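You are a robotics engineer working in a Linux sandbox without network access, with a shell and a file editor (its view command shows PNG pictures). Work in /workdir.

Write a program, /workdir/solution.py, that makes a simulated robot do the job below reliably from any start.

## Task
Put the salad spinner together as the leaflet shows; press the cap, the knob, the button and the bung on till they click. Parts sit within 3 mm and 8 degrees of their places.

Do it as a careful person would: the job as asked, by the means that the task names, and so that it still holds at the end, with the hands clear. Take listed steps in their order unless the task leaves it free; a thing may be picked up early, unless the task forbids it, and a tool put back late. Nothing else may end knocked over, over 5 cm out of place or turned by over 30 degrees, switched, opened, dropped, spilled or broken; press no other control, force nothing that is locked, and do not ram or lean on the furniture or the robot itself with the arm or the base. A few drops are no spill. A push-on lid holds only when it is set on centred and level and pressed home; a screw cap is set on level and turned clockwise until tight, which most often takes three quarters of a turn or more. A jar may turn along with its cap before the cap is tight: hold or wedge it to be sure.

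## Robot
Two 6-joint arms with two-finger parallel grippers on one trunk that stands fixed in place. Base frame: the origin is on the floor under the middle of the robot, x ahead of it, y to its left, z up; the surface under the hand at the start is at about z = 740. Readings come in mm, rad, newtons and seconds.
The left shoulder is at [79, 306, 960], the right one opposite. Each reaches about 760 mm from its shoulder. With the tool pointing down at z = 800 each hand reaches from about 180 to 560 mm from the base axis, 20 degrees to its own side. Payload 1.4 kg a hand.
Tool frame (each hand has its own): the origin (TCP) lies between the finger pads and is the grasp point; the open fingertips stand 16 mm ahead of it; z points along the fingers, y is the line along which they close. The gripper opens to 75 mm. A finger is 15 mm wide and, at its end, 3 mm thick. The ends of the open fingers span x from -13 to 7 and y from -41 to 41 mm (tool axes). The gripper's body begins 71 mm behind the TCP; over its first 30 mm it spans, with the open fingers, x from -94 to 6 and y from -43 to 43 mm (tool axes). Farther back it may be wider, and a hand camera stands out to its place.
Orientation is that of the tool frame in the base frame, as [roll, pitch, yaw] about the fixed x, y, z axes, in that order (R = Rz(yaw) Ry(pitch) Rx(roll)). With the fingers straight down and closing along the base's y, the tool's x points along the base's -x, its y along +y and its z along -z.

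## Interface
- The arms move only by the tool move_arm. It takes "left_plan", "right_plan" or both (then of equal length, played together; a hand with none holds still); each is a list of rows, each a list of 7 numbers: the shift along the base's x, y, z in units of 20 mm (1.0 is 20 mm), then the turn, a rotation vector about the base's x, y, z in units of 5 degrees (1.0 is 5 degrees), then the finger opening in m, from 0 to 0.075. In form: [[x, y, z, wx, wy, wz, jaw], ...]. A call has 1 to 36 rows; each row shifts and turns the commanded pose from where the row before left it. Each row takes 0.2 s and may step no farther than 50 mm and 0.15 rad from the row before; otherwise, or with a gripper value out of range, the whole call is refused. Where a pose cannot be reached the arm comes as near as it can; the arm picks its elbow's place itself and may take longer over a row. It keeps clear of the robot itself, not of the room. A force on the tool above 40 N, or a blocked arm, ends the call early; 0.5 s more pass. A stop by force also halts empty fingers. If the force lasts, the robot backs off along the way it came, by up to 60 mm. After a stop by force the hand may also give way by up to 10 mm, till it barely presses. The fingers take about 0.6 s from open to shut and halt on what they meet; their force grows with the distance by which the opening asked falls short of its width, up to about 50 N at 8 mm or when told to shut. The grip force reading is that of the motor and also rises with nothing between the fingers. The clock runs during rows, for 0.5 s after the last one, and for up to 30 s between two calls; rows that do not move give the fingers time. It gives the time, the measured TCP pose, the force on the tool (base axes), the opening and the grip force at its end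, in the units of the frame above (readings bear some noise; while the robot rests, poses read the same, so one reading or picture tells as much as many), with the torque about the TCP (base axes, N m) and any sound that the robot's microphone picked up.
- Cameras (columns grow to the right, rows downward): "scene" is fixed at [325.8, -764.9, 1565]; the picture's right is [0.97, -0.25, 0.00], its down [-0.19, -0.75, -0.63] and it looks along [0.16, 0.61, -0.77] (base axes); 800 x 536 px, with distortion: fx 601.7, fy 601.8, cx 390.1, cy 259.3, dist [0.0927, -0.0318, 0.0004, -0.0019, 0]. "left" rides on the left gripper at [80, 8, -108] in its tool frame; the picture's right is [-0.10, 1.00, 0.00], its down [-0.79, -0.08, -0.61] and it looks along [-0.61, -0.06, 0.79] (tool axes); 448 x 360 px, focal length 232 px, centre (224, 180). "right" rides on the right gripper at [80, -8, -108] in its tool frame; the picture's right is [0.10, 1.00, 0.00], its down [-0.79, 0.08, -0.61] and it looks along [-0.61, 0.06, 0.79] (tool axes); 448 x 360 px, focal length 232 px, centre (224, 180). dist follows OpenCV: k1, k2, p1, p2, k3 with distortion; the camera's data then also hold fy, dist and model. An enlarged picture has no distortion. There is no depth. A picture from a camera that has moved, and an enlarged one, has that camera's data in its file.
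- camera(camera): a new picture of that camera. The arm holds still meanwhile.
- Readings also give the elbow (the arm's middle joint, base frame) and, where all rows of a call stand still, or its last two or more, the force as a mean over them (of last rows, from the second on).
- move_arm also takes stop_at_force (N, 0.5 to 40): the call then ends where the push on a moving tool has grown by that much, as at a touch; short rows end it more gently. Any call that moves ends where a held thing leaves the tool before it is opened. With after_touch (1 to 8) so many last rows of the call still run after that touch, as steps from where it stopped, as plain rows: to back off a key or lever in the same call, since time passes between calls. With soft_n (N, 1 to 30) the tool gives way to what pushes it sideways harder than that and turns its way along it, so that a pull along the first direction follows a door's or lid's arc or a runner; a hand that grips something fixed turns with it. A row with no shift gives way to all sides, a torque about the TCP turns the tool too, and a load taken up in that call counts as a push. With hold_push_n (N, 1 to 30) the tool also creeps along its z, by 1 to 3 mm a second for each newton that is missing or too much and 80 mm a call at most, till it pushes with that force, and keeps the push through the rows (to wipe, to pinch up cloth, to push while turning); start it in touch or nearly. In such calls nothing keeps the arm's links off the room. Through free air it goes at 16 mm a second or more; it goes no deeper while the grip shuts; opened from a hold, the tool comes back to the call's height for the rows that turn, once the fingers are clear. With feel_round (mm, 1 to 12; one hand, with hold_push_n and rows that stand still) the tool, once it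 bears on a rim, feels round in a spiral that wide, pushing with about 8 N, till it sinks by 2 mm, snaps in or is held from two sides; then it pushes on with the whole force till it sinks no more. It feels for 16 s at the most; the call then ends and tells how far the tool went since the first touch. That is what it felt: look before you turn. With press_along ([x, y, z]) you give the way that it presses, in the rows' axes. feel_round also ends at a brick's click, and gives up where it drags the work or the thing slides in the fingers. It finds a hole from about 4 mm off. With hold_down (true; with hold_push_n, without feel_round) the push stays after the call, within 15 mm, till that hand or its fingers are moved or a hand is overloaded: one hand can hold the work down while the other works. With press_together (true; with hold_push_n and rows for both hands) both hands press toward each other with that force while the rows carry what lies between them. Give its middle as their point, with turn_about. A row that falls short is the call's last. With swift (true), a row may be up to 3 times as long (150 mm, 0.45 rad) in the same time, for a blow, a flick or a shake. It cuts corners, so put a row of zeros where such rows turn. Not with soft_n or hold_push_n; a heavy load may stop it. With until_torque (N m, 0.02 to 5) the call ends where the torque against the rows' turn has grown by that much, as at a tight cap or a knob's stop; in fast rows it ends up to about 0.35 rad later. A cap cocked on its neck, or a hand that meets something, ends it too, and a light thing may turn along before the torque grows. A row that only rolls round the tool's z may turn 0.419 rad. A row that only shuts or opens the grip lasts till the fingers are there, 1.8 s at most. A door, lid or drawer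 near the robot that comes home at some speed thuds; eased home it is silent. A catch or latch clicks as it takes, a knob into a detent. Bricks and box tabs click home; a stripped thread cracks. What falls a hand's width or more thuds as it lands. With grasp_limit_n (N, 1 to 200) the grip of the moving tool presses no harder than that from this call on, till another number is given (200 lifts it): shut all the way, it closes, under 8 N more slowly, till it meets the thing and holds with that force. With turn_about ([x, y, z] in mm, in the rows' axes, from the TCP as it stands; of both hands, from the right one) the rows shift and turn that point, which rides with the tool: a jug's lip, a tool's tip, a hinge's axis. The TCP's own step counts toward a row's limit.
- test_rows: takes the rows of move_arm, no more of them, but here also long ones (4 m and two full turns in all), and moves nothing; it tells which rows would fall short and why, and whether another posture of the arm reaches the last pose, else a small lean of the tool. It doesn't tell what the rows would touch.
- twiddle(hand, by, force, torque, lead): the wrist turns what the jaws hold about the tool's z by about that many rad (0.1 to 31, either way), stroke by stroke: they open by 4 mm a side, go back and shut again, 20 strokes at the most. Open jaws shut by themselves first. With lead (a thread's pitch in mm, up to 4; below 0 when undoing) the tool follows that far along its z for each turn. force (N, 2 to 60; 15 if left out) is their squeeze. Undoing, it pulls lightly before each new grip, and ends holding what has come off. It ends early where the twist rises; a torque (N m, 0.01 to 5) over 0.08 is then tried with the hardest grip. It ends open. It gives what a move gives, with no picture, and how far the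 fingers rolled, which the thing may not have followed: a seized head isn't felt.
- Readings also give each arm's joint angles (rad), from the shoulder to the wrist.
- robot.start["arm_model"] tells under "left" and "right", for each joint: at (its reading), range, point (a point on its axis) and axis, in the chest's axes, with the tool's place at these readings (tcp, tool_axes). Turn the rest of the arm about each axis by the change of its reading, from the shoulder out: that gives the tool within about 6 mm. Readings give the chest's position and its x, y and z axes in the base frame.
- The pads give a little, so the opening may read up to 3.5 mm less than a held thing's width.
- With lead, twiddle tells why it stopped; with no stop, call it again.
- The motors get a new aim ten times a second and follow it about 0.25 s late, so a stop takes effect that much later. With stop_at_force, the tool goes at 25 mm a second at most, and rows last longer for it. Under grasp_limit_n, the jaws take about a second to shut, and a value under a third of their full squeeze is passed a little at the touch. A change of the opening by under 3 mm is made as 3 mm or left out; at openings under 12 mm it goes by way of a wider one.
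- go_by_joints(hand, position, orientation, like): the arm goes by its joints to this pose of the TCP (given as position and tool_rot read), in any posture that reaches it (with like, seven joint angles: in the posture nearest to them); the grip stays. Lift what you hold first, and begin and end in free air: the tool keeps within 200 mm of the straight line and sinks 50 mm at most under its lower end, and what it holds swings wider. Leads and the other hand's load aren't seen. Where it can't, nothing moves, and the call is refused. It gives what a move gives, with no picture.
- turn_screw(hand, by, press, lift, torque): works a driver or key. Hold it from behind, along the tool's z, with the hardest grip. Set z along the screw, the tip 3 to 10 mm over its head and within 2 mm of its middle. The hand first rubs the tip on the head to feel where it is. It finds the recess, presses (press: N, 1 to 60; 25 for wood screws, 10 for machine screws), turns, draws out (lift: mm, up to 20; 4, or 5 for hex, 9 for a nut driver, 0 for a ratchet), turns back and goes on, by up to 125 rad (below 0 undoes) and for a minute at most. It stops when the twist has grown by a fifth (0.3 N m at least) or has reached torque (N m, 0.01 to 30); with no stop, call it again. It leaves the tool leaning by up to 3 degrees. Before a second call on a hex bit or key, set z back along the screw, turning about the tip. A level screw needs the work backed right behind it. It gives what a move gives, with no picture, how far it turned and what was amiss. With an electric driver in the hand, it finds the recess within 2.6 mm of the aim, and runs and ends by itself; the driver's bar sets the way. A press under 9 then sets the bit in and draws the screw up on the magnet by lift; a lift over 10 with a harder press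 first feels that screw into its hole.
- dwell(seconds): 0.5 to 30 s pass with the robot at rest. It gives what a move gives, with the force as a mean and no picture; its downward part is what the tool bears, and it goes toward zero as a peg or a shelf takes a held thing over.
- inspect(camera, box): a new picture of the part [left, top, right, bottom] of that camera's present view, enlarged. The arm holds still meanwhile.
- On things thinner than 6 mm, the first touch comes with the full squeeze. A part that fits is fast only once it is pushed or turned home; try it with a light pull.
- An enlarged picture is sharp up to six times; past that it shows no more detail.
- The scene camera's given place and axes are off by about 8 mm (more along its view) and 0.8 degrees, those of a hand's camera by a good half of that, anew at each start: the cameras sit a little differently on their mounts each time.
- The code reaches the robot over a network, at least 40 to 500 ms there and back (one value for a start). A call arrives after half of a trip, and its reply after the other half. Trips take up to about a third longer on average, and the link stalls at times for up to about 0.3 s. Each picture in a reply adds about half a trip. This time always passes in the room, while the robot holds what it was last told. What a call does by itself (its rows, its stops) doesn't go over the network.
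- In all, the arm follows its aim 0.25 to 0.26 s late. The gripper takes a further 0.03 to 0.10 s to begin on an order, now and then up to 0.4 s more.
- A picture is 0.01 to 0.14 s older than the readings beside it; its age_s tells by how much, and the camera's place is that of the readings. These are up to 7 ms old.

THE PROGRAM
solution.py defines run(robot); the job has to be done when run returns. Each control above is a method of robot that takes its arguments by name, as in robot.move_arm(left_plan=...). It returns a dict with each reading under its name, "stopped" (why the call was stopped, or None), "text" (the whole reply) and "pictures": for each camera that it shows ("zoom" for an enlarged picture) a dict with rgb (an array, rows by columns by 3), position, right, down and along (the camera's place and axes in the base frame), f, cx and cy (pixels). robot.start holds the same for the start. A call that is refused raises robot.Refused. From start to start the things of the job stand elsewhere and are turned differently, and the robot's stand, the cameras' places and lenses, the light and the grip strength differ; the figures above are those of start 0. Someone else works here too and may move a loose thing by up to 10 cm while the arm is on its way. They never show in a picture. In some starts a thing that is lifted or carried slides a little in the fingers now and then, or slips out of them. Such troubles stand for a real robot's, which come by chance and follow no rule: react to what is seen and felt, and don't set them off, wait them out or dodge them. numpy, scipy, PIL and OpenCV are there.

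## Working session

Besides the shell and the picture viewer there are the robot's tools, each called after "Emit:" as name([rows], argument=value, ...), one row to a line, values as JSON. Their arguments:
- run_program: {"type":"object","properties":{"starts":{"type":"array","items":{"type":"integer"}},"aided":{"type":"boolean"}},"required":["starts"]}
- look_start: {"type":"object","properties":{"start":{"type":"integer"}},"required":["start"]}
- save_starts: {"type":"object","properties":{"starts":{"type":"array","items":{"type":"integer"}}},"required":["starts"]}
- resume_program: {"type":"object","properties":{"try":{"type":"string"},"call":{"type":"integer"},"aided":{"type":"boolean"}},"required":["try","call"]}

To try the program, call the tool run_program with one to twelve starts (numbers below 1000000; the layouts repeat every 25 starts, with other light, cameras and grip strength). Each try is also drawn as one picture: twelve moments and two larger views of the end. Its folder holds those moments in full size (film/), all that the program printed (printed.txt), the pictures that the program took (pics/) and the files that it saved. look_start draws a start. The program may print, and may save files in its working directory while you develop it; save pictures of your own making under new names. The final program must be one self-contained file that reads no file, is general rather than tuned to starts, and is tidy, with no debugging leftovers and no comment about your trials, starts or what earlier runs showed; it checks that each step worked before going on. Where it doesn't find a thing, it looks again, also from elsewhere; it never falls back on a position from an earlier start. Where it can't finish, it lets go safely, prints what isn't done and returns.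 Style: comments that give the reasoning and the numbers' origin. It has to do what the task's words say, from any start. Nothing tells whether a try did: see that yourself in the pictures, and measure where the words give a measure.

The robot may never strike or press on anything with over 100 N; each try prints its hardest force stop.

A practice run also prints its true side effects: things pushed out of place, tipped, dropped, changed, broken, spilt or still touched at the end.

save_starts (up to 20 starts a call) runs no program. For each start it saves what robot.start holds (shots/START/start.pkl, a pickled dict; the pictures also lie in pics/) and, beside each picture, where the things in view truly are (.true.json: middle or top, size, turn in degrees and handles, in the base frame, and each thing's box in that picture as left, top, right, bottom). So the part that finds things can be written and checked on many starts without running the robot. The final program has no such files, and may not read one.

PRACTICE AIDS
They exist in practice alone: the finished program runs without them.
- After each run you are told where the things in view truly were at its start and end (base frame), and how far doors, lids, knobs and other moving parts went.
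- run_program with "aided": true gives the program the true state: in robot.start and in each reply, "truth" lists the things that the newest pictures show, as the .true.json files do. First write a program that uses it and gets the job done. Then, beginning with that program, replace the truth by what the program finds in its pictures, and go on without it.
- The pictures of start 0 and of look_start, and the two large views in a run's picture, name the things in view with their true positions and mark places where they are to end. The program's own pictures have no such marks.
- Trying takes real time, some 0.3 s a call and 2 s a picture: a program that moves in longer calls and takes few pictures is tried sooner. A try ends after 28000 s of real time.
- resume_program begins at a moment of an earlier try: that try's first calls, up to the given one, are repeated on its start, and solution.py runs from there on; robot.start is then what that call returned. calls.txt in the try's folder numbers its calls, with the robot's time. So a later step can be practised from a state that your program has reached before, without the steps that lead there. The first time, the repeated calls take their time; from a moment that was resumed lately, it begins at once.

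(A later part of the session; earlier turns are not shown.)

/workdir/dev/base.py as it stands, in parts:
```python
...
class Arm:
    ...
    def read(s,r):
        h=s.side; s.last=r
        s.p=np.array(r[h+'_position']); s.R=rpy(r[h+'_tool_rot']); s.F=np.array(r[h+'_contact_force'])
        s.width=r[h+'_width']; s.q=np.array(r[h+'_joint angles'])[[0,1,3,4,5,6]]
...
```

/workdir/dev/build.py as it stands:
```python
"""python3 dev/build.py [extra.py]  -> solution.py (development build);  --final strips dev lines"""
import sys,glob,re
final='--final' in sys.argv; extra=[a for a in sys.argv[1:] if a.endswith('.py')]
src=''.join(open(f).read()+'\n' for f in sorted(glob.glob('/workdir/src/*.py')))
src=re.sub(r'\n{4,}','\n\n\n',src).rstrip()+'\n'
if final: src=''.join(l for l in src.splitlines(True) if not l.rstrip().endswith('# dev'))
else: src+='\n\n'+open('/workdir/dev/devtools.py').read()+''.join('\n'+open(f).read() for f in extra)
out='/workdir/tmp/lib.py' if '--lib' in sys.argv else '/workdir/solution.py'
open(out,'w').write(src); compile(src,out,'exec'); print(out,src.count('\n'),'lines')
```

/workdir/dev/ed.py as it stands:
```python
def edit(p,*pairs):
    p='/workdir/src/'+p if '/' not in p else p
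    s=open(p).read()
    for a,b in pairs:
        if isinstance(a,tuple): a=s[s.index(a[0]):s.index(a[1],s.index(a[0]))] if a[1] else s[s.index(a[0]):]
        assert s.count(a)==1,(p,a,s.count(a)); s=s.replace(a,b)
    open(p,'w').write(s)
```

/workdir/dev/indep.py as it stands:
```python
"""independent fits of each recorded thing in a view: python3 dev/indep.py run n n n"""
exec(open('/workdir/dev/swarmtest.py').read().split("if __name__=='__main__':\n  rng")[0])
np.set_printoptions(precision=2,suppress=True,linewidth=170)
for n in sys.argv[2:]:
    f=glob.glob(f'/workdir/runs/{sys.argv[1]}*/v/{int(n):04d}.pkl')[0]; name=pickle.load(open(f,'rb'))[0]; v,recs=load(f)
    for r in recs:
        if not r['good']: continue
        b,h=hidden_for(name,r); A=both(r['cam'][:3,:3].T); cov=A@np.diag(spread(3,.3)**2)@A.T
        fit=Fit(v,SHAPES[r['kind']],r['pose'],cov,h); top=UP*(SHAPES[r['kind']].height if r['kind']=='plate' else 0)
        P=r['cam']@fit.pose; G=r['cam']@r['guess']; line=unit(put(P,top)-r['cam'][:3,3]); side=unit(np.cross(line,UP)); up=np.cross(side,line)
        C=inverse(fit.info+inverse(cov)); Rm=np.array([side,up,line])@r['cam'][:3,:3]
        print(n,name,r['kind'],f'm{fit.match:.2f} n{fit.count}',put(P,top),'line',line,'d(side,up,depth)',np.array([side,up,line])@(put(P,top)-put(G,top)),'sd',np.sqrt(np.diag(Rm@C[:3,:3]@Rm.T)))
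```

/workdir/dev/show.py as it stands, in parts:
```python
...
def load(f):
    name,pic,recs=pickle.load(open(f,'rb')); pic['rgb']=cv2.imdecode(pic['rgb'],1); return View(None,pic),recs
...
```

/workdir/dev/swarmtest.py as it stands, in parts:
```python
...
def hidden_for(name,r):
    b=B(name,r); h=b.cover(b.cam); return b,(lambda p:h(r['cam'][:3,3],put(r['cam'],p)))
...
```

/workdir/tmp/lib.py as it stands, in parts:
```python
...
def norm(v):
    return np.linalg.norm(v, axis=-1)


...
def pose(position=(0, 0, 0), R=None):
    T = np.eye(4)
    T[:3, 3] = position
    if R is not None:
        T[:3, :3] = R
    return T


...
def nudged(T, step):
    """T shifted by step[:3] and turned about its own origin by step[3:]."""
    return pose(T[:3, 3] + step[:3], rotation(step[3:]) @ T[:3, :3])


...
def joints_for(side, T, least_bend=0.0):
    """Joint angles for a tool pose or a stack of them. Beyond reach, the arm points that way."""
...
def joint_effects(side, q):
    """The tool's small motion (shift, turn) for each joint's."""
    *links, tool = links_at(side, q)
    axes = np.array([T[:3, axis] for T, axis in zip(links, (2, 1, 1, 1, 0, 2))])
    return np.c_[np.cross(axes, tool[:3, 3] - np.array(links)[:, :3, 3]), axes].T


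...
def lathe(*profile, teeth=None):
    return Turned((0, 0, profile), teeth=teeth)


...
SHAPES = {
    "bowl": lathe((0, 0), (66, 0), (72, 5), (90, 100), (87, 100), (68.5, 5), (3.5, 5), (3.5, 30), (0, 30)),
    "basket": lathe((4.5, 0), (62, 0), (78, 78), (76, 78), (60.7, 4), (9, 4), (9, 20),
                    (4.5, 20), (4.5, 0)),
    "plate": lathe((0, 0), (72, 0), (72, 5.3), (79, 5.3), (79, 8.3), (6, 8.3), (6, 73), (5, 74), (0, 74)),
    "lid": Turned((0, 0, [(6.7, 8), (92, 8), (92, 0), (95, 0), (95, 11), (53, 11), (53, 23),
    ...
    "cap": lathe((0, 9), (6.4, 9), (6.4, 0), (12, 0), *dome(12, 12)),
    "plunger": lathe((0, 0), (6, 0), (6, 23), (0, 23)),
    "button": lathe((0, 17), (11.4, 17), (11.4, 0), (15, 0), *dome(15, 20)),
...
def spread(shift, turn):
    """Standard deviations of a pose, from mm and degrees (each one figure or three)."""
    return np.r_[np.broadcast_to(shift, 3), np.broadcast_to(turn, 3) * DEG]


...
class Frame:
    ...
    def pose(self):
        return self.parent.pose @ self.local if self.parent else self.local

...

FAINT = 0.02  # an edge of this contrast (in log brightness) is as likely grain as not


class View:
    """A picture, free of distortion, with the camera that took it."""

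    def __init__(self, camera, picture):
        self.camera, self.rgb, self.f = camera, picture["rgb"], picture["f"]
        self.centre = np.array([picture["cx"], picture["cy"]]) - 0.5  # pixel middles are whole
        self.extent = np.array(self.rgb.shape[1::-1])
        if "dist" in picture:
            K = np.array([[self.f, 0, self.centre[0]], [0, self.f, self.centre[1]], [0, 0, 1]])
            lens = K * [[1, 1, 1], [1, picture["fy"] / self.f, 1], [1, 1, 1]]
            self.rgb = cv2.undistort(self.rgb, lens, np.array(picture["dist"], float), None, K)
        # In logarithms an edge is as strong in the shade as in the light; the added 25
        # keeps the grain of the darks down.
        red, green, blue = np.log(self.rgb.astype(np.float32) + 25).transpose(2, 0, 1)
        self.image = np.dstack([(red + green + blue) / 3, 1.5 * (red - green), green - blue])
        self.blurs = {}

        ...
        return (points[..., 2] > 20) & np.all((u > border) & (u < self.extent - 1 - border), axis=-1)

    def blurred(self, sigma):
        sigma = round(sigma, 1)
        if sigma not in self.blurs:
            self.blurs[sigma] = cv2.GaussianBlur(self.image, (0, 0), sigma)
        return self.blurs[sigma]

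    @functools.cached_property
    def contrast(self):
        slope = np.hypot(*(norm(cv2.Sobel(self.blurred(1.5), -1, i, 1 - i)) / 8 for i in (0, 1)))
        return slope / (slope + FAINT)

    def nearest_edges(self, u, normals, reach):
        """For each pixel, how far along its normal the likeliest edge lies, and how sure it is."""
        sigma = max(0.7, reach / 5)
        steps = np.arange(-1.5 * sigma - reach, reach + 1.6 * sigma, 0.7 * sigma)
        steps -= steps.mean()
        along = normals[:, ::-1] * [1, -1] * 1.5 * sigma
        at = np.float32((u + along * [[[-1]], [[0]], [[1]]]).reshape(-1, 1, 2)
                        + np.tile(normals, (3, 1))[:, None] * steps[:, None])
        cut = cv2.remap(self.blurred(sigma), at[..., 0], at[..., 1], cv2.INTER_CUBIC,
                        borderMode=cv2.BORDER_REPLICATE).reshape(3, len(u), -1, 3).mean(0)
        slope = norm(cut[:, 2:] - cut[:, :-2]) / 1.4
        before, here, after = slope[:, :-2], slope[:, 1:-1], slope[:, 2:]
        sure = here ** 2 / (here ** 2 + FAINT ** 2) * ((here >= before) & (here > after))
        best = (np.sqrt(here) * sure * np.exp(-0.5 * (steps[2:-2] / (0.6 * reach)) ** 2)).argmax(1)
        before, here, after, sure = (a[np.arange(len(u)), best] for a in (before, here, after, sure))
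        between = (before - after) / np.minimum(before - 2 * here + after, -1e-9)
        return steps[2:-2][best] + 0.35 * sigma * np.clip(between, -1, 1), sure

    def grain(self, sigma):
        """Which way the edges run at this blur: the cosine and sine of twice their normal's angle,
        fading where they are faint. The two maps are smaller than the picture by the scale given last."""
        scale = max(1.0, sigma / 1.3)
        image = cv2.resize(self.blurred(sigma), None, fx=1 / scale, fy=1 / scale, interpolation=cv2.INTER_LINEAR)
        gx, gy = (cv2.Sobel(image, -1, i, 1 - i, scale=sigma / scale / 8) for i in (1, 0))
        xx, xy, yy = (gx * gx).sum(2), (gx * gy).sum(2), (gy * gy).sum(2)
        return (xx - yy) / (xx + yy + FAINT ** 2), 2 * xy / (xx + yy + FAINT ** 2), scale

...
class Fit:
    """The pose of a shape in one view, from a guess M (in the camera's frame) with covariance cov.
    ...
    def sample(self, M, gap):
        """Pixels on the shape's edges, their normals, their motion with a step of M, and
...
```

```bash
cd /workdir; cat > dev/fric.py <<'E'
import pickle,sys
exec(open('/workdir/tmp/lib.py').read())
def series(run,blk,k):
    rec=pickle.load(open(f'/workdir/runs/{run}/fric.pkl','rb'))[blk]; side=('left','right')[k]
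    R=[pose(r[side+'_position'],Rotation.from_euler('xyz',r[side+'_tool_rot']).as_matrix()) for *_,r in rec]
    q=np.array([joints_for(side,T) for T in R]); C=[R[0]]
    for st,*_ in rec[1:]: C.append(nudged(C[-1],st[k]))
    c=np.array([joints_for(side,T) for T in C])
    tau=np.array([joint_effects(side,qq).T@np.r_[np.array(r[side+'_contact_force'])/1000,r[side+'_ft_torque']] for qq,(*_,r) in zip(q,rec)])
    return q,c,tau,rec,R,side
if __name__=='__main__':
    q,c,tau,rec,R,side=series('022_start76',0,0)
    print(rec[3][3]['text'][:900])
    for i in range(1,40): print(rec[i][1],rec[i][2],'dc',(c[i]-c[i-1])*1000,'dq',(q[i]-q[i-1])*1000)
E
python3 dev/build.py --lib; python3 dev/fric.py | sed -E 's/([0-9]\.[0-9])[0-9]/\1/g; s/ +/ /g' | cut -c1-250
python3 - <<'E'
exec(open('/workdir/dev/fric.py').read().split("if __name__")[0])
im=np.full((1000,1500,3),255,np.uint8)
for row,(run,k) in enumerate([('022_start76',0),('022_start76',1),('022_start77',0),('022_start77',1)]):
  for blk,col in enumerate([(255,0,0),(0,150,0),(0,0,255)]):
    q,c,tau,rec,R,side=series(run,blk,k); e=c-q; e-=(np.percentile(e,5,axis=0)+np.percentile(e,95,axis=0))/2; dq=np.diff(q,axis=0)
    for j in range(6):
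        o=np.array([125+250*j,125+250*row]); cv2.rectangle(im,tuple(o-124),tuple(o+124),(200,200,200))
        for a,b in zip(dq[:,j],e[1:,j]): cv2.circle(im,(int(o[0]+np.clip(a*1000*6,-120,120)),int(o[1]-np.clip(b*1000*8,-120,120))),2,col,-1)
cv2.imwrite('/workdir/tmp/m.png',im)
E
```

```text
/workdir/tmp/lib.py 2303 lines
time: 10.1
left_position: [433.4, 186.1, 957.7]
left_tool_rot: [3.11, 0.25, 2.8]
left_contact_force: [-1.8, 1.1, -0.9]
left_mean force: [-1.9, 0.3, -1.0]
left_ft_torque: [-0.0, 0.0, 0.0]
left_width: 74.9
left_finger_force: 0.0
left_joint angles: [0.27, 0.39, 0.0, 1.43, 1.05, 1.56, 0.04]
left_elbow: [175.0, 265.0, 1204.1]
right_position: [427.8, -190.9, 959.6]
right_tool_rot: [-3.1, 0.25, -2.88]
right_contact_force: [2.7, 0.8, -0.2]
right_mean force: [1.7, 0.0, -0.0]
right_ft_torque: [0.0, 0.0, 0.0]
right_width: 74.9
right_finger_force: 0.0
right_joint angles: [0.2, 0.33, 0.0, 1.48, 1.07, 1.53, 0.05]
right_elbow: [165.9, -267.7, 1208.0]
left joints allow a turn about the tool's z of: [2.04, -2.04]
right joints allow a turn about the tool's z of: [2.04, -2.04]
chest position: [-0.1, 0.1, 960.0]
chest axes: [[1.0, 0.0, 0.0], [0.0, 1.0, 0.0], [0.0, 0.0, 1.0]]
2 0 dc [ -0.7 7.0 20.8 -27.9 -0.2 -0.7] dq [ -0.9 5.3 20.2 -13.6 -0.0 -0.9]
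1 0 dc [ 5.4 -1.7 -3.6 2.1 5.9 -0.3] dq [ 0.6 4.0 -7.7 -1.3 0.0 0.6]
1 2 dc [ 2.0 1.5 -8.8 12.1 1.3 -1.2] dq [ 3.5 -2.6 1.1 -0.4 1.1 0.4]
3 0 dc [ 19.5 -15.6 1.4 14.2 4.9 18.8] dq [20.2 -9.3 -1.2 10.5 0.6 13.8]
1 0 dc [ 0.1 0.9 0.7 -0.7 3.1 -5.5] dq [ 0.4 0.3 -5.1 8.7 -0.3 -1.5]
2 2 dc [ 6.6 34.5 -49.0 31.6 11.4 6.1] dq [ 3.3 26.8 -39.5 24.6 9.5 1.2]
3 0 dc [-39. -13.7 8.0 -18.7 -41.3 -39.6] dq [-35.5 -2.5 -0.9 -0.2 -24.1 -19.9]
1 0 dc [-5.5 -6.4 4.5 1.9 -1.4 -5.3] dq [-4.7 -5.1 3.5 -1.2 -3.2 -4.6]
1 2 dc [0. 0. 0. 0. 0. 0.] dq [-0.0 -0.3 0.5 -0.1 -0.5 -2. ]
1 0 dc [ 5.4 -1.5 2.5 -3.3 4.2 5.8] dq [ 2.5 -0.8 -1.6 2.4 0.1 0.5 ]
3 0 dc [ 2.4 -11.3 -9.2 20.5 0.6 2.3] dq [ 6.1 -11.6 -1.6 2.1 2. 1.1]
4 2 dc [ 14.6 8.7 23.9 -63.6 5.3 -40.9] dq [ 10.7 0.9 22.0 -51.6 -2.0 -38.3]
3 0 dc [ 16.8 -1.1 -32.2 33.3 4.9 16.0] dq [ 16.8 -2.4 -22.5 15.8 2.2 2.9]
2 0 dc [ -7.5 -4.9 31.4 -26.4 -2.2 -7.2] dq [-5.0 -3.3 24.8 -5.3 -1.3 -1.2]
1 2 dc [ 0.0 -3.0 7.0 -3.9 0.0 0.0] dq [-0.0 -5.2 9.3 -8.0 -0.2 -0.0]
4 0 dc [ -6.6 -15.6 63.1 -30.4 -31.0 12.4] dq [ -6.8 -9.9 54.4 -22.2 -20.8 2.6]
1 0 dc [-2.7 -4.7 1.2 3.5 -0.7 -2.6] dq [-2.6 -2.2 1.8 -2.4 -2.8 1.3]
1 2 dc [ 0.8 -6.1 5.5 0.6 0.2 0.7] dq [-0.1 -7.5 7.9 -0.4 -0.0 -0.0]
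1 0 dc [0. 0. 0. 0. 0. 0.] dq [0. 0. 0. 0. 0. 0.]
2 0 dc [ 4.9 2.5 -7.8 5.0 1.3 4.7] dq [ 3.9 -0.5 1.1 -0.6 0.5 1.9 ]
3 2 dc [-28.9 -5.7 1.0 5.8 -8. -27.8] dq [-27.7 -2.1 -4.1 0.9 -5.4 -11.2]
2 0 dc [ 31.0 -4.8 17.2 -46.3 87.6 42.5] dq [ 29.5 -3.6 7.2 -26.4 73.2 28.7]
1 0 dc [ 0.8 -0.8 -1.5 2.4 0.2 0.8] dq [ 1.2 -1.4 1.0 -1.7 4.5 2.2 ]
1 2 dc [ 2.4 -5.5 7.8 -2.1 0.7 2.3] dq [ 1.7 -4.9 7.7 -0.7 0.5 1.6 ]
1 0 dc [-0.5 -5.6 14.6 -9.0 -0.1 -0.4] dq [ 0.5 -2.8 10.6 -7.7 0.1 0.4]
1 0 dc [ -1.6 -1.0 -2.3 0.9 -10.7 2.4] dq [-0.7 -1.1 0.0 -0.8 -1.7 1.2]
1 2 dc [ -1.5 10.8 -21.4 24.2 0.6 13.7 ] dq [-1.7 -0.0 -8.1 2.5 -0.1 9.8]
2 0 dc [-20.1 -18.7 46.2 -33.2 -22.9 -17.9] dq [-16.8 -9.4 31.9 -7.1 -14.4 -2.7]
1 0 dc [0. 0. 0. 0. 0. 0.] dq [-0.5 -0.1 0.0 -2.9 0.3 1.4]
1 2 dc [ 0.0 0.2 -5.1 7.4 -9.1 -6.4] dq [ -3.2 -4.8 4.1 -1.0 -14.6 -8.8]
2 0 dc [ 7.3 -4.1 -7.5 11.7 2.2 6.9] dq [ 5.7 -4.2 -2.7 0.0 -1.3 -0.1]
2 0 dc [ 4.0 -8.2 28.5 -25.7 10.8 5.6] dq [ 3.7 -5.7 17.6 -8.9 2.6 1.6]
1 2 dc [ 2.8 4.7 -5.1 0.4 0.8 2.6] dq [ 4.2 1.7 -3.5 -1.1 0.2 1.1]
2 0 dc [-13.1 13.2 0.3 -13.7 -4.0 -12.5] dq [-13.5 11.2 1.0 -10.3 -0.4 -1.5]
1 0 dc [ 6.2 1.2 -7.3 6.1 1.9 5.9] dq [ 4.1 1.9 -7.6 0.6 0.1 1.1]
1 2 dc [-3.7 -4. -8.1 12.1 -1.1 -3.5] dq [-1.8 -2.8 -4.2 1.0 -0.4 -0.7]
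1 0 dc [-4.6 1.1 -0.8 -0.3 -1.4 -4.4 ] dq [-3.2 1.7 -4.1 1.4 -0.4 -1.1]
1 0 dc [ -1.0 14.3 -13.1 7.8 -12.0 -2.9] dq [ 1.7 5.5 -6.7 2.2 -0.0 -0.2]
1 2 dc [0. 0. 0. 0. 0. 0.] dq [-0.0 -0.3 0.5 -0.1 -0.0 -0.0]
```

View /workdir/tmp/m.png

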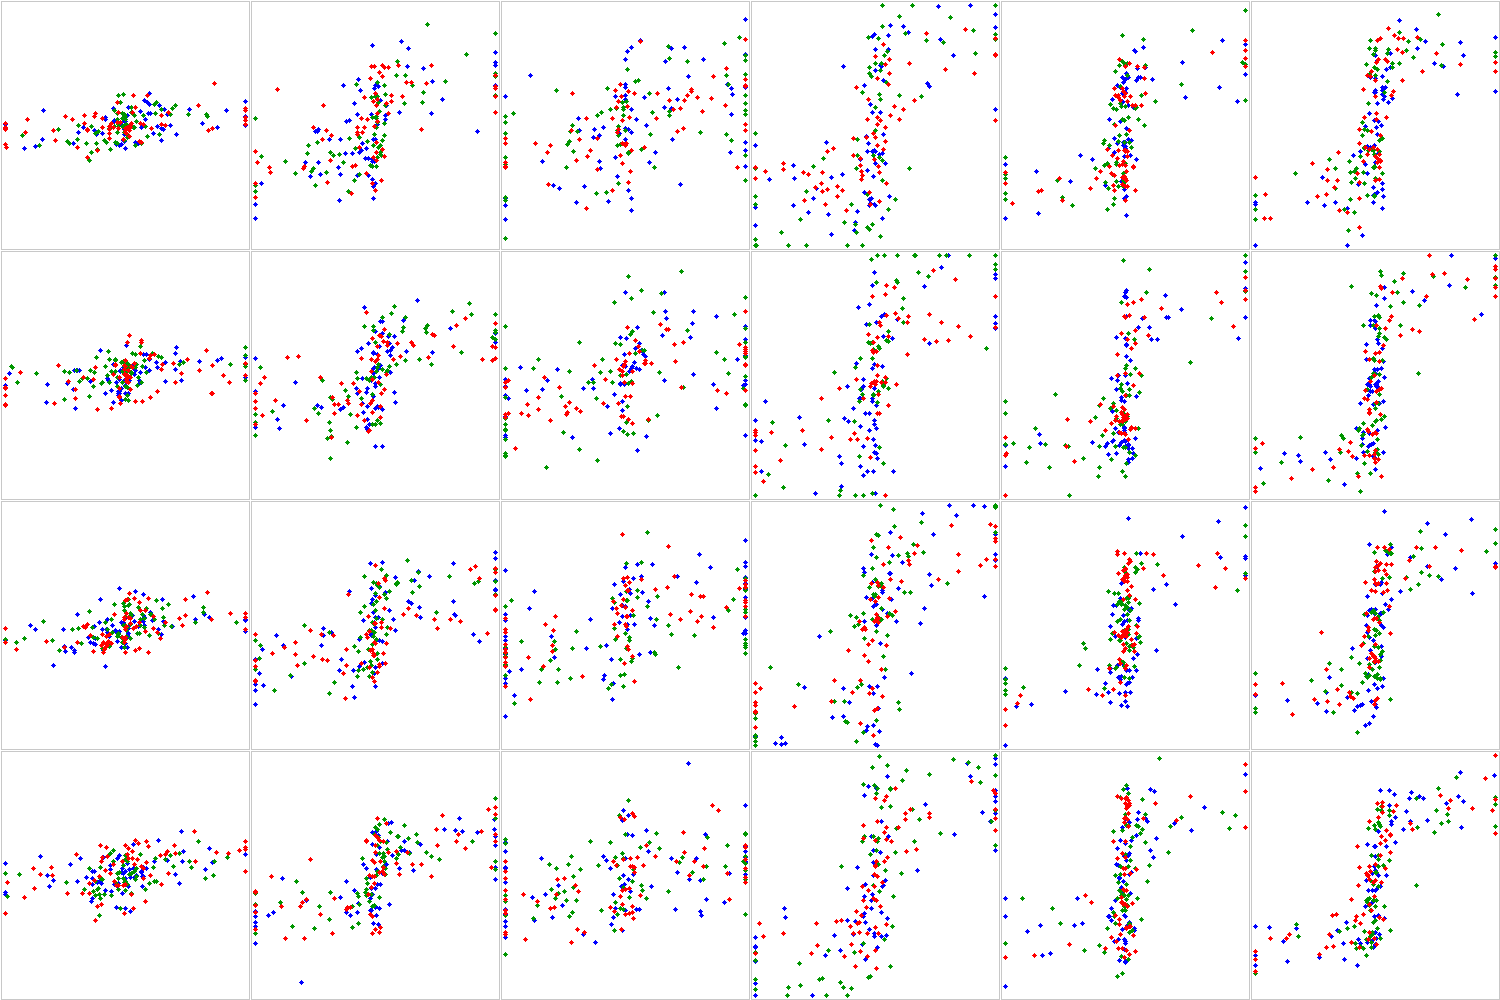

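```bash
cd /workdir; cat > dev/fric2.py <<'E'
exec(open('/workdir/dev/fric.py').read().split("if __name__")[0])
S=[series(run,blk,k) for run in('022_start76','022_start77') for k in(0,1) for blk in range(3)]
def design():
    rows=[]
    for q,c,tau,rec,R,side in S:
        e=c-q; e=e-(np.percentile(e,5,axis=0)+np.percentile(e,95,axis=0))/2
        for t in range(3,len(q)):
            rows.append(dict(dq=(q[t]-q[t-1])*1e3,dc=(c[t]-c[t-1])*1e3,e0=e[t-1]*1e3,e1=e[t]*1e3,pdq=(q[t-1]-q[t-2])*1e3,pdc=(c[t-1]-c[t-2])*1e3,tau0=tau[t-1],tau1=tau[t],J=joint_effects(side,q[t])/1e3,n=rec[t][1],rest=rec[t][2]))
    return {k:np.array([r[k] for r in rows]) for k in rows[0]}
D=design()
tip=lambda d:np.einsum('nij,nj->ni',D['J'][:,:3],d)
small=norm(tip(D['dc']))<5
print('naive tip rms',tip(D['dq']-D['dc'])[small].std(0), small.sum())
for j in range(6):
    best=min((np.std(D['dq'][:,j]-(lambda x:x-np.clip(x,-d,d))(D['e0'][:,j]+D['dc'][:,j])),d) for d in np.arange(0,15,.5))
    X=np.c_[D['e0'],D['dc'],D['pdc'][:,j]]; w=np.linalg.lstsq(X[small],D['dq'][small,j],rcond=None)[0]
    print(j,'naive',np.std(D['dq'][:,j]-D['dc'][:,j]).round(2),'band',np.round(best,2),'lin',np.std((D['dq'][:,j]-X@w)[small]).round(2),w)
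for j in range(6): print(j,'corr e~tau',np.corrcoef(D['e1'][:,j],D['tau1'][:,j])[0,1].round(2),'slope',np.polyfit(D['e1'][:,j]/1e3,D['tau1'][:,j],1))
z=norm(D['dc'])==0; print('no step',np.abs(D['dq'][z]).mean(0))
print('cart err',tip(D['e1']).std(0),'if independent',np.sqrt(((D['J'][:,:3]**2).mean(0)*D['e1'].var(0)).sum(1)))
E
python3 dev/fric2.py
```

```text
naive tip rms [1.43 0.77 1.3 ] 555
0 naive 1.86 band [1.46 1.5 ] lin 1.24 [ 0.39  0.01  0.    0.01  0.01 -0.    0.81 -0.03 -0.04 -0.03  0.04 -0.01 -0.  ]
1 naive 4.84 band [2.19 4.5 ] lin 2.61 [ 0.09  0.41  0.02  0.01 -0.01 -0.02 -0.02  0.83  0.16  0.16  0.01 -0.01  0.02]
2 naive 5.22 band [3.4 3.5] lin 3.51 [-0.13 -0.03  0.47 -0.    0.01  0.02  0.03 -0.15  0.69 -0.14 -0.02  0.03  0.02]
3 naive 9.59 band [ 3.18 10.5 ] lin 4.55 [ 0.    0.07  0.1   0.42  0.01 -0.   -0.08  0.31  0.27  0.8   0.01  0.07  0.02]
4 naive 5.44 band [1.96 8.5 ] lin 2.74 [-0.03  0.05  0.05  0.    0.22 -0.01 -0.08 -0.02 -0.02 -0.02  0.79 -0.03  0.04]
5 naive 7.0 band [1.92 9.5 ] lin 2.67 [-0.02  0.05 -0.05  0.   -0.01  0.26 -0.29  0.01  0.   -0.    0.12  0.65  0.01]
0 corr e~tau -0.25 slope [-28.09  -0.01]
1 corr e~tau 0.34 slope [26.37  0.07]
2 corr e~tau -0.53 slope [-95.9    0.01]
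3 corr e~tau 0.51 slope [34.98 -0.02]
4 corr e~tau -0.02 slope [-0.21  0.  ]
5 corr e~tau -0.59 slope [-3.26  0.  ]
no step [0.35 0.53 0.9  1.25 0.57 0.57]
cart err [1.62 0.97 1.42] if independent [2.4  1.43 2.22]
```

```bash
cd /workdir; cat >> dev/fric2.py <<'E'
d=np.array([1.5,4.5,3.5,10.5,8.5,9.5]); x=D['e0']+D['dc']; pred=x-np.clip(x,-d,d); res=D['dq']-pred
print('band tip',tip(res)[small].std(0),'tiny',tip(res)[norm(tip(D['dc']))<2].std(0),'naive tiny',tip(D['dq']-D['dc'])[norm(tip(D['dc']))<2].std(0))
print(np.corrcoef(res.T).round(2))
for r in(0,2): print('rest',r,res[D['rest']==r].std(0))
im=np.full((900,1500,3),255,np.uint8)
for row,(q,c,tau,rec,R,side) in enumerate(S[:3]+S[6:9]):
    e=c-q; e=e-e.mean(0); dq=np.diff(q,axis=0)
    for k,j in enumerate((0,1,2,3)):
        o=np.array([187+375*k,75+150*row]); cv2.rectangle(im,tuple(o-(186,74)),tuple(o+(186,74)),(200,200,200))
        for a,b,m in zip(q[1:,j]-q[:,j].mean(),e[1:,j],dq[:,j]): cv2.circle(im,(int(o[0]+np.clip(a*1000*3,-180,180)),int(o[1]-np.clip(b*1000*(4 if j==3 else 7),-72,72))),3,(0,0,255) if m>.002 else (255,0,0) if m<-.002 else (190,190,190),-1)
cv2.imwrite('/workdir/tmp/m.png',im)
E
python3 dev/fric2.py | tail -9
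```

```text
band tip [0.71 0.52 0.58] tiny [0.63 0.49 0.53] naive tiny [1.16 0.64 0.96]
[[ 1.   -0.06  0.05 -0.04  0.35  0.2 ]
 [-0.06  1.   -0.76  0.45 -0.03 -0.02]
 [ 0.05 -0.76  1.   -0.59  0.05  0.02]
 [-0.04  0.45 -0.59  1.   -0.06 -0.02]
 [ 0.35 -0.03  0.05 -0.06  1.    0.26]
 [ 0.2  -0.02  0.02 -0.02  0.26  1.  ]]
rest 0 [1.43 2.21 3.37 3.14 2.05 1.91]
rest 2 [1.52 2.15 3.45 3.25 1.76 1.94]
```

View /workdir/tmp/m.png

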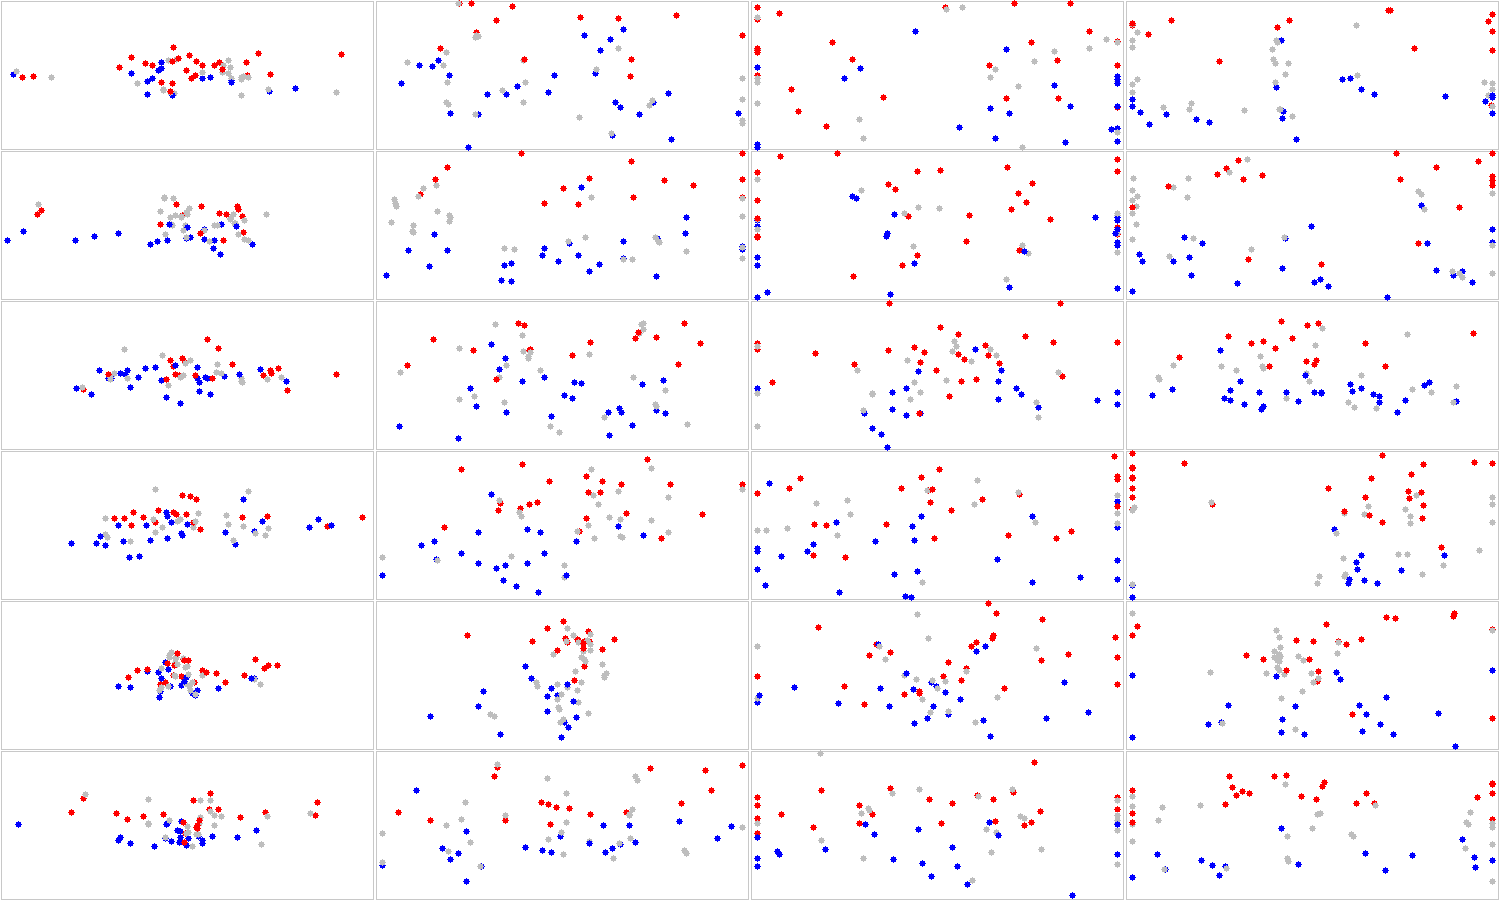

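```bash
cd /workdir; cat > dev/fric3.py <<'E'
exec(open('/workdir/dev/fric.py').read().split("if __name__")[0])
from scipy.optimize import minimize
S=[series(run,blk,k) for run in('022_start76','022_start77') for k in(0,1) for blk in range(3)]
S=[(np.diff(q,axis=0)*1e3,np.diff(c,axis=0)*1e3,np.array([joint_effects(side,x)[:3]/1e3 for x in q[1:]])) for q,c,tau,rec,R,side in S]
def test(d,g,leak,S=S):
    out=[]
    for dq,dc,J in S:
        lag=np.zeros(6)
        for t in range(len(dq)):
            new=np.clip(lag+dc[t],-d,d); pred=lag+dc[t]-new*leak
            if t>3 and norm(J[t]@dc[t])<6: out.append(J[t]@(dq[t]-pred))
            lag=np.clip(new*leak+g*(pred-dq[t]),-d,d)
    return np.array(out)
d=np.array([1.5,4.5,3.5,10.5,8.5,9.5])
for g in(0,.3,.6,1):
    print(g,[test(d,g,l).std(0) for l in(1,.9)])
f=lambda d,S:(test(np.abs(d),.5,1,S)**2).sum(1).mean()
for sub in(S,S[:3],S[3:6],S[6:9],S[9:]):
    r=minimize(f,d,(sub,),method='Powell',options=dict(maxfev=150)); print(r.x,np.sqrt(r.fun).round(2),np.sqrt(f(d,sub)).round(2),np.sqrt(f(0*d,sub)).round(2))
E
python3 dev/fric3.py
```

```text
0 [array([0.81, 0.59, 0.73]), array([0.78, 0.56, 0.71])]
0.3 [array([0.78, 0.56, 0.68]), array([0.75, 0.54, 0.67])]
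0.6 [array([0.78, 0.55, 0.67]), array([0.77, 0.53, 0.67])]
1 [array([0.89, 0.57, 0.79]), array([0.9 , 0.56, 0.79])]
[ 1.07  4.8   3.32 10.98  8.69 14.62] 1.14 1.16 2.16
[ 1.15  5.86  4.31 10.41  7.87 11.2 ] 1.17 1.22 2.01
[ 0.82  4.32  3.18 11.91  9.78 14.79] 1.1 1.16 2.2
[ 0.91  5.02  3.53 12.5   8.23 13.88] 1.03 1.1 2.25
[ 1.23  4.35  2.64 10.43  7.89 12.83] 1.12 1.17 2.17
```

```bash
cd /workdir; grep -n "\.image\|blurred(" src/*.py | grep -v "^src/40"; cp tmp/lib.py tmp/lib_old.py; python3 - <<'E'
exec(open('/workdir/dev/ed.py').read())
edit('40_fitting.py',
('''FAINT = 0.02  # an edge of this contrast (in log brightness) is as likely grain as not
''','''FAINT = 0.02  # an edge of this contrast (in log brightness) is as likely grain as not
# In logarithms an edge is as strong in the shade as in the light; DARK is added first, to keep
# the grain of the darks down. TONES turns red, green and blue into brightness and two hues.
DARK, TONES = 25, np.float32([[1 / 3, 1.5, 0], [1 / 3, -1.5, 1], [1 / 3, 0, -1]])
'''),
(('        # In logarithms an edge is as strong in the shade as in the light; the added 25','        self.blurs = {}'),''),
(('    def blurred(self, sigma):','    @functools.cached_property\n    def contrast'),'''    def blurred(self, sigma):
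        sigma = round(sigma, 1)
        if sigma not in self.blurs:
            self.blurs[sigma] = cv2.GaussianBlur(self.rgb.astype(np.float32) + DARK, (0, 0), sigma)
        return self.blurs[sigma]

'''),
('''        slope = np.hypot(*(norm(cv2.Sobel(self.blurred(1.5), -1, i, 1 - i)) / 8 for i in (0, 1)))
''','''        image = np.log(self.blurred(1.5)) @ TONES
        slope = np.hypot(*(norm(cv2.Sobel(image, -1, i, 1 - i)) / 8 for i in (0, 1)))
'''),
(('        slope = norm(cut[:, 2:] - cut[:, :-2]) / 1.4','        before, here, after, sure = (a['),'''        rise = (cut[:, 2:] - cut[:, :-2]) / 1.4
        # The edge's place comes from plain differences: logarithms would shift it into the darker side.
        slope, strength = norm(rise / cut.mean(1, keepdims=True) @ TONES), norm(rise / cut[:, 1:-1] @ TONES)[:, 1:-1]
        before, here, after = slope[:, :-2], slope[:, 1:-1], slope[:, 2:]
        sure = strength ** 2 / (strength ** 2 + FAINT ** 2) * ((here >= before) & (here > after))
        best = (np.sqrt(strength) * sure * np.exp(-0.5 * (steps[2:-2] / (0.6 * reach)) ** 2)).argmax(1)
'''),
('''        gx, gy = (cv2.Sobel(image, -1,''','''        image = np.log(image) @ TONES
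        gx, gy = (cv2.Sobel(image, -1,'''))
edit('20_shapes.py',('lathe((0, 0), (6, 0), (6, 23), (0, 23))','lathe((0, 0), (5, 0), (6, 1), (6, 22.4), (5, 23.4), (0, 23.4))'))
E
sed -n 14,40p src/40_fitting.py; python3 dev/build.py --lib; python3 dev/indep.py 021_start76 355 360 362 364 366 384 386 | cut -c1-60,85-200; cat src/70_finding.py | sed -n 1,90p
```

```text
    def __init__(self, camera, picture):
        self.camera, self.rgb, self.f = camera, picture["rgb"], picture["f"]
        self.centre = np.array([picture["cx"], picture["cy"]]) - 0.5  # pixel middles are whole
        self.extent = np.array(self.rgb.shape[1::-1])
        if "dist" in picture:
            K = np.array([[self.f, 0, self.centre[0]], [0, self.f, self.centre[1]], [0, 0, 1]])
            lens = K * [[1, 1, 1], [1, picture["fy"] / self.f, 1], [1, 1, 1]]
            self.rgb = cv2.undistort(self.rgb, lens, np.array(picture["dist"], float), None, K)
        self.blurs = {}

    def pixels(self, points):
        return points[..., :2] / points[..., 2:] * self.f + self.centre

    def shows(self, points, border=3):
        u = self.pixels(points)
        return (points[..., 2] > 20) & np.all((u > border) & (u < self.extent - 1 - border), axis=-1)

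    def blurred(self, sigma):
        sigma = round(sigma, 1)
        if sigma not in self.blurs:
            self.blurs[sigma] = cv2.GaussianBlur(self.rgb.astype(np.float32) + DARK, (0, 0), sigma)
        return self.blurs[sigma]

    def contrast(self):
        image = np.log(self.blurred(1.5)) @ TONES
/workdir/tmp/lib.py 2306 lines
355 right lid m0.81 n424 [453.32   3.61 833.89] line [ 0.53 epth) [-0.18 -1.07  0.23] sd [0.14 0.16 0.43]
355 right plate m0.76 n83 [453.79   3.16 900.46] line [ 0.66depth) [-0.06 -0.08  0.24] sd [0.16 0.23 1.23]
355 right sun m0.87 n167 [454.41   2.95 905.42] line [ 0.67 epth) [ 0.01 -0.   -0.12] sd [0.13 0.13 0.73]
360 right lid m0.81 n437 [453.7    4.05 834.38] line [ 0.53 epth) [ 1.31 -0.42 -0.41] sd [0.14 0.16 0.43]
360 right plate m0.83 n52 [454.26   3.92 901.56] line [ 0.67depth) [-1.28  0.36  1.14] sd [0.17 0.24 1.71]
360 right sun m0.88 n167 [454.53   3.28 904.46] line [ 0.67 epth) [-0.05  0.   -0.02] sd [0.12 0.13 0.72]
362 left lid m0.80 n419 [453.75   4.45 833.51] line [ 0.46 -pth) [-0.09 -0.94  0.06] sd [0.22 0.19 1.17]
362 left plate m0.79 n47 [455.92  -0.19 901.54] line [ 0.51 epth) [-0.51  0.79  3.83] sd [0.19 0.22 2.38]
362 left sun m0.85 n38 [454.21   4.35 904.32] line [ 0.51 -0th) [-0.18 -0.43 -1.21] sd [0.12 0.19 1.74]
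364 right lid m0.79 n442 [453.43   4.25 834.8 ] line [ 0.53 epth) [-2.16  0.59 -0.28] sd [0.14 0.16 0.43]
364 right plate m0.98 n37 [453.93   3.71 903.29] line [ 0.66depth) [-1.71  0.96  0.64] sd [0.17 2.85 1.9 ]
364 right sun m0.88 n167 [454.48   0.44 902.33] line [ 0.67 epth) [-0.01 -0.01 -0.2 ] sd [0.13 0.13 0.72]
366 left lid m0.81 n440 [453.19   5.11 834.67] line [ 0.46 -pth) [-0.01 -0.52 -1.22] sd [0.2  0.19 1.11]
366 left plate m0.94 n37 [454.94   1.2  903.16] line [ 0.51 epth) [0.01 0.59 2.13] sd [0.18 2.93 2.4 ]
366 left sun m0.85 n41 [455.23   1.14 902.03] line [ 0.51 -0th) [-0.74 -0.36 -0.36] sd [0.12 0.18 1.75]
384 right lid m0.81 n437 [453.08   3.38 835.12] line [ 0.54 epth) [-0.31  0.62  0.28] sd [0.14 0.16 0.43]
384 right plate m0.99 n37 [453.37   2.76 903.48] line [ 0.67depth) [0.15 1.   2.45] sd [0.17 2.83 1.93]
384 right sun m0.84 n167 [451.38   1.19 904.9 ] line [ 0.67 epth) [-0.02  0.   -0.14] sd [0.13 0.13 0.74]
386 left lid m0.77 n458 [452.38   3.36 835.14] line [ 0.46 -pth) [-0.03 -0.19 -0.87] sd [0.21 0.19 1.06]
386 left plate m0.93 n38 [455.78  -0.32 903.56] line [ 0.51 epth) [-3.    1.25  3.17] sd [0.18 2.94 2.41]
386 left sun m0.73 n38 [451.18   1.87 904.8 ] line [ 0.5  -0th) [-0.12 -0.27 -0.69] sd [0.12 0.18 1.8 ]

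# ======================================================================================
# Finding the boards and the parts: colour gives a clue, outline and edges give the pose
# ======================================================================================

COLOURS = {"bowl": "white", "lid": "white", "plate": "white", "basket": "green", "wheel": "green",
           "knob": "red", "button": "blue", "planet": "orange", "sun": "yellow", "bung": "yellow",
           "cap": "white", "collar": "grey", "plunger": "black"}
DULL = "white", "grey", "black"  # the hands and the other parts show these too
CELL = 2.0  # mm to a cell of the table's map
MAP = np.moveaxis(np.mgrid[200:800:CELL, -800:800:CELL, 0:1][..., 0], 0, -1)  # all that is in reach
# Outline and edges each score 1 at the most. A stain or a shadow may pass for a small part up to
# 1.35; nothing else comes near a large one, though its own shadow takes some of its outline.
SURE_SMALL, SURE_LARGE = 1.4, 1.2


def ramp(x, low, high):
    return np.clip((x - low) / (high - low), 0, 1)


@functools.lru_cache(3)
def colours_in(view):
    """For each colour, how far each pixel has it. Tints are logarithms of ratios, which shade
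    changes little, and are taken against the wood, which cancels the camera's cast."""
    red, green, blue = np.log(cv2.GaussianBlur(view.rgb.astype(np.float32), (0, 0), 0.7) + 10).transpose(2, 0, 1)
    tints = np.dstack([red - green, green - blue, green])
    wood = np.all(np.abs(tints - (0.22, 0.46, 5)) < (0.14, 0.16, 1), axis=2)
    wood = np.median(tints[wood], axis=0) if wood.mean() > 0.05 else (0.22, 0.44, np.median(green))
    redder, yellower, lighter = (tints - np.float32(wood)).transpose(2, 0, 1)
    neutral = 1 - ramp(np.abs(redder - 0.55 * yellower), 0.12, 0.25)
    crimson = ramp(0.45 * redder - yellower, 0.17, 0.32)
    return {
        "green": ramp(-redder, 0.15, 0.35) * ramp(yellower, -0.25, -0.1),
        "yellow": ramp(yellower - 2 * redder, 0.12, 0.35) * ramp(redder, -0.15, -0.05),
        "orange": ramp(redder - 0.5 * np.clip(yellower, 0, 0.35), 0.08, 0.18) * (1 - crimson),
        "red": ramp(redder, 0.2, 0.4) * crimson,
        "blue": ramp(-yellower, 0.42, 0.6),
        "white": ramp(-yellower, 0.05, 0.18) * ramp(yellower, -0.55, -0.42) * ramp(lighter, -0.9, -0.5) * neutral,
        "grey": ramp(-yellower - 0.12 * lighter, 0.08, 0.2) * ramp(yellower, -0.55, -0.42) * neutral,
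        "black": ramp(-lighter - 2 * yellower, 1.0, 1.5) * ramp(yellower, -0.55, -0.42),
        "wood": ramp(yellower, -0.2, -0.12) * ramp(-yellower, -0.4, -0.25) * neutral,
        "board": lighter - 2 * redder,  # the boards are paler than the table
    }


def paint(canvas, pixels):
    cv2.fillConvexPoly(canvas, cv2.convexHull(np.int32(pixels * 16)), 1, cv2.LINE_8, 4)


def unexplained(bench, view, colour):
    """Which pixels are not accounted for by known things that may show this colour."""
    things = [(part.pose, part.shape.hulls) for part in bench.parts
              if part.known and (colour in DULL or COLOURS[part.kind] == colour)]
    if colour in DULL:
        for arm in bench.arms:
            own = view.camera is arm.camera
            things.append((arm.pose, [piece.corners for piece in hand_pieces(round(arm.width))[:5 if own else None]]))
            things += [(T, [ARM_LINK.corners]) for T in links_at(arm.side, arm.q)[1:3] if not own]
    covered, back = np.zeros(view.rgb.shape[:2], np.uint8), inverse(view.camera.pose)
    for T, hulls in things:
        for hull in hulls:
            points = put(back @ T, hull)
            if points[:, 2].min() > 5:
                u = view.pixels(points)
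                paint(covered, (u[:, None] + 2.5 * view.f / points[:, 2:, None] * SPINS[::6, :2, 0]).reshape(-1, 2))
    return np.float32(1 - covered)


def mapped(view, image, height):
    """The image laid out on the table's map, as if all in it were at this height."""
    back = inverse(view.camera.pose)
    K = np.array([[view.f, 0, view.centre[0]], [0, view.f, view.centre[1]], [0, 0, 1]])
    H = np.c_[CELL * back[:3, 1], CELL * back[:3, 0], put(back, MAP[0, 0] + UP * height)]
    ahead = put(back, MAP + UP * height)[..., 2] > 20
    return cv2.warpPerspective(image, K @ H, MAP.shape[1::-1], flags=cv2.INTER_LINEAR | cv2.WARP_INVERSE_MAP) * ahead


def clues(bench, view, kind):
    """The points where a patch of the part's colour and size stands out, the likeliest first."""
    shape, colour = SHAPES[kind], COLOURS[kind]
    height, cells = BOARD_Z + shape.height / 2, shape.size / CELL
    free, tints = unexplained(bench, view, colour), colours_in(view)
    # The leaflet's drawings and the cloths have the colours too, but neither wood nor parts around them.
    ground = np.maximum(tints["wood"], 1 - unexplained(bench, view, "white"))
    patch, ground, valid = (mapped(view, image * free, height) for image in (tints[colour], ground, 1))
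    inner, outer, ground, around = (cv2.GaussianBlur(image, (0, 0), share * cells) for image, share in
                                    ((patch, 0.45), (patch, 1.2), (ground, 1.2), (valid, 1.2)))
    score = (inner - outer / (around + 0.1)) * ramp(ground / (around + 0.01), 0.25, 0.55) * bench.in_area(MAP)
    peaks = (score > 0.13) & (score == cv2.dilate(score, np.ones((int(2 * cells) | 1,) * 2, np.uint8)))
    return (MAP[peaks] + UP * height)[np.argsort(-score[peaks])]
```

```bash
cd /workdir; cat > dev/parfit2.py <<'E'
"""shape of the shaft, with its distance taken from the lid in the same view"""
exec(open('/workdir/dev/swarmtest.py').read().split("if __name__=='__main__':\n  rng")[0])
np.set_printoptions(precision=2,suppress=True,linewidth=170)
make=lambda p:lathe((p[0],20),(p[0],p[1]-p[2]),(p[0]-p[3],p[1]),(0,p[1])); p=np.array([6,74,1,1.]); st=[.06,.25,.2,.2]; V=[]
for f in sorted(glob.glob('/workdir/runs/0[12]*/v/*.pkl')):
    if f<'/workdir/runs/016': continue
    name,_,recs=pickle.load(open(f,'rb')); R={r['kind']:r for r in recs if r['good']}
    if name!='scene' and 'plate' in R and 'lid' in R and not R['lid']['held'] and R['plate']['count']>45 and R['lid']['count']>350: V.append((f,name,R))
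print(len(V)); W=[]
for f,n,R in V[::len(V)//24+1]:
    v=load(f)[0]; L=Fit(v,SHAPES['lid'],R['lid']['pose'],np.diag(spread(2,.3)**2),hidden_for(n,R['lid'])[1])
    if L.px>3: W.append([v,L.pose@pose((0,0,-7.5)),hidden_for(n,R['plate'])[1],f])
def cost(p,e):
    f=Fit(e[0],make(p),e[1],np.diag(spread(.3,.3)**2),e[2]); u,n,_,_=f.sample(f.pose,4); d,sure=e[0].nearest_edges(u,n,4); return np.mean(1-sure/(1+(d/.8)**2))
for e in W: 
    rs=np.arange(5.6,6.2,.05); print(e[3][14:],rs[np.argmin([cost([r,*p[1:]],e) for r in rs])].round(2),end='; ')
C=lambda p:np.mean([cost(p,e) for e in W]); best=C(p)
for it in range(5):
    for i in range(4):
        for s in(1,-1):
            q=p.copy(); q[i]+=s*st[i]; c=C(q)
            if c<best: best,p=c,q; break
    print(round(best,3),p)
E
time python3 dev/parfit2.py
```

```text
28
016_start26/v/0192.pkl 5.95; 020_start77/v/0310.pkl 5.95; 020_start77/v/0328.pkl 5.9; 021_start76/v/0355.pkl 6.0; 021_start76/v/0362.pkl 5.85; 021_start77/v/0246.pkl 5.95; 0.256 [ 5.94 74.25  1.2   1.  ]
0.256 [ 5.94 74.25  1.2   1.  ]
0.256 [ 5.94 74.25  1.2   1.  ]
0.256 [ 5.94 74.25  1.2   1.  ]
0.256 [ 5.94 74.25  1.2   1.  ]
real	0m15.134s
user	0m13.435s
sys	0m1.350s
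```

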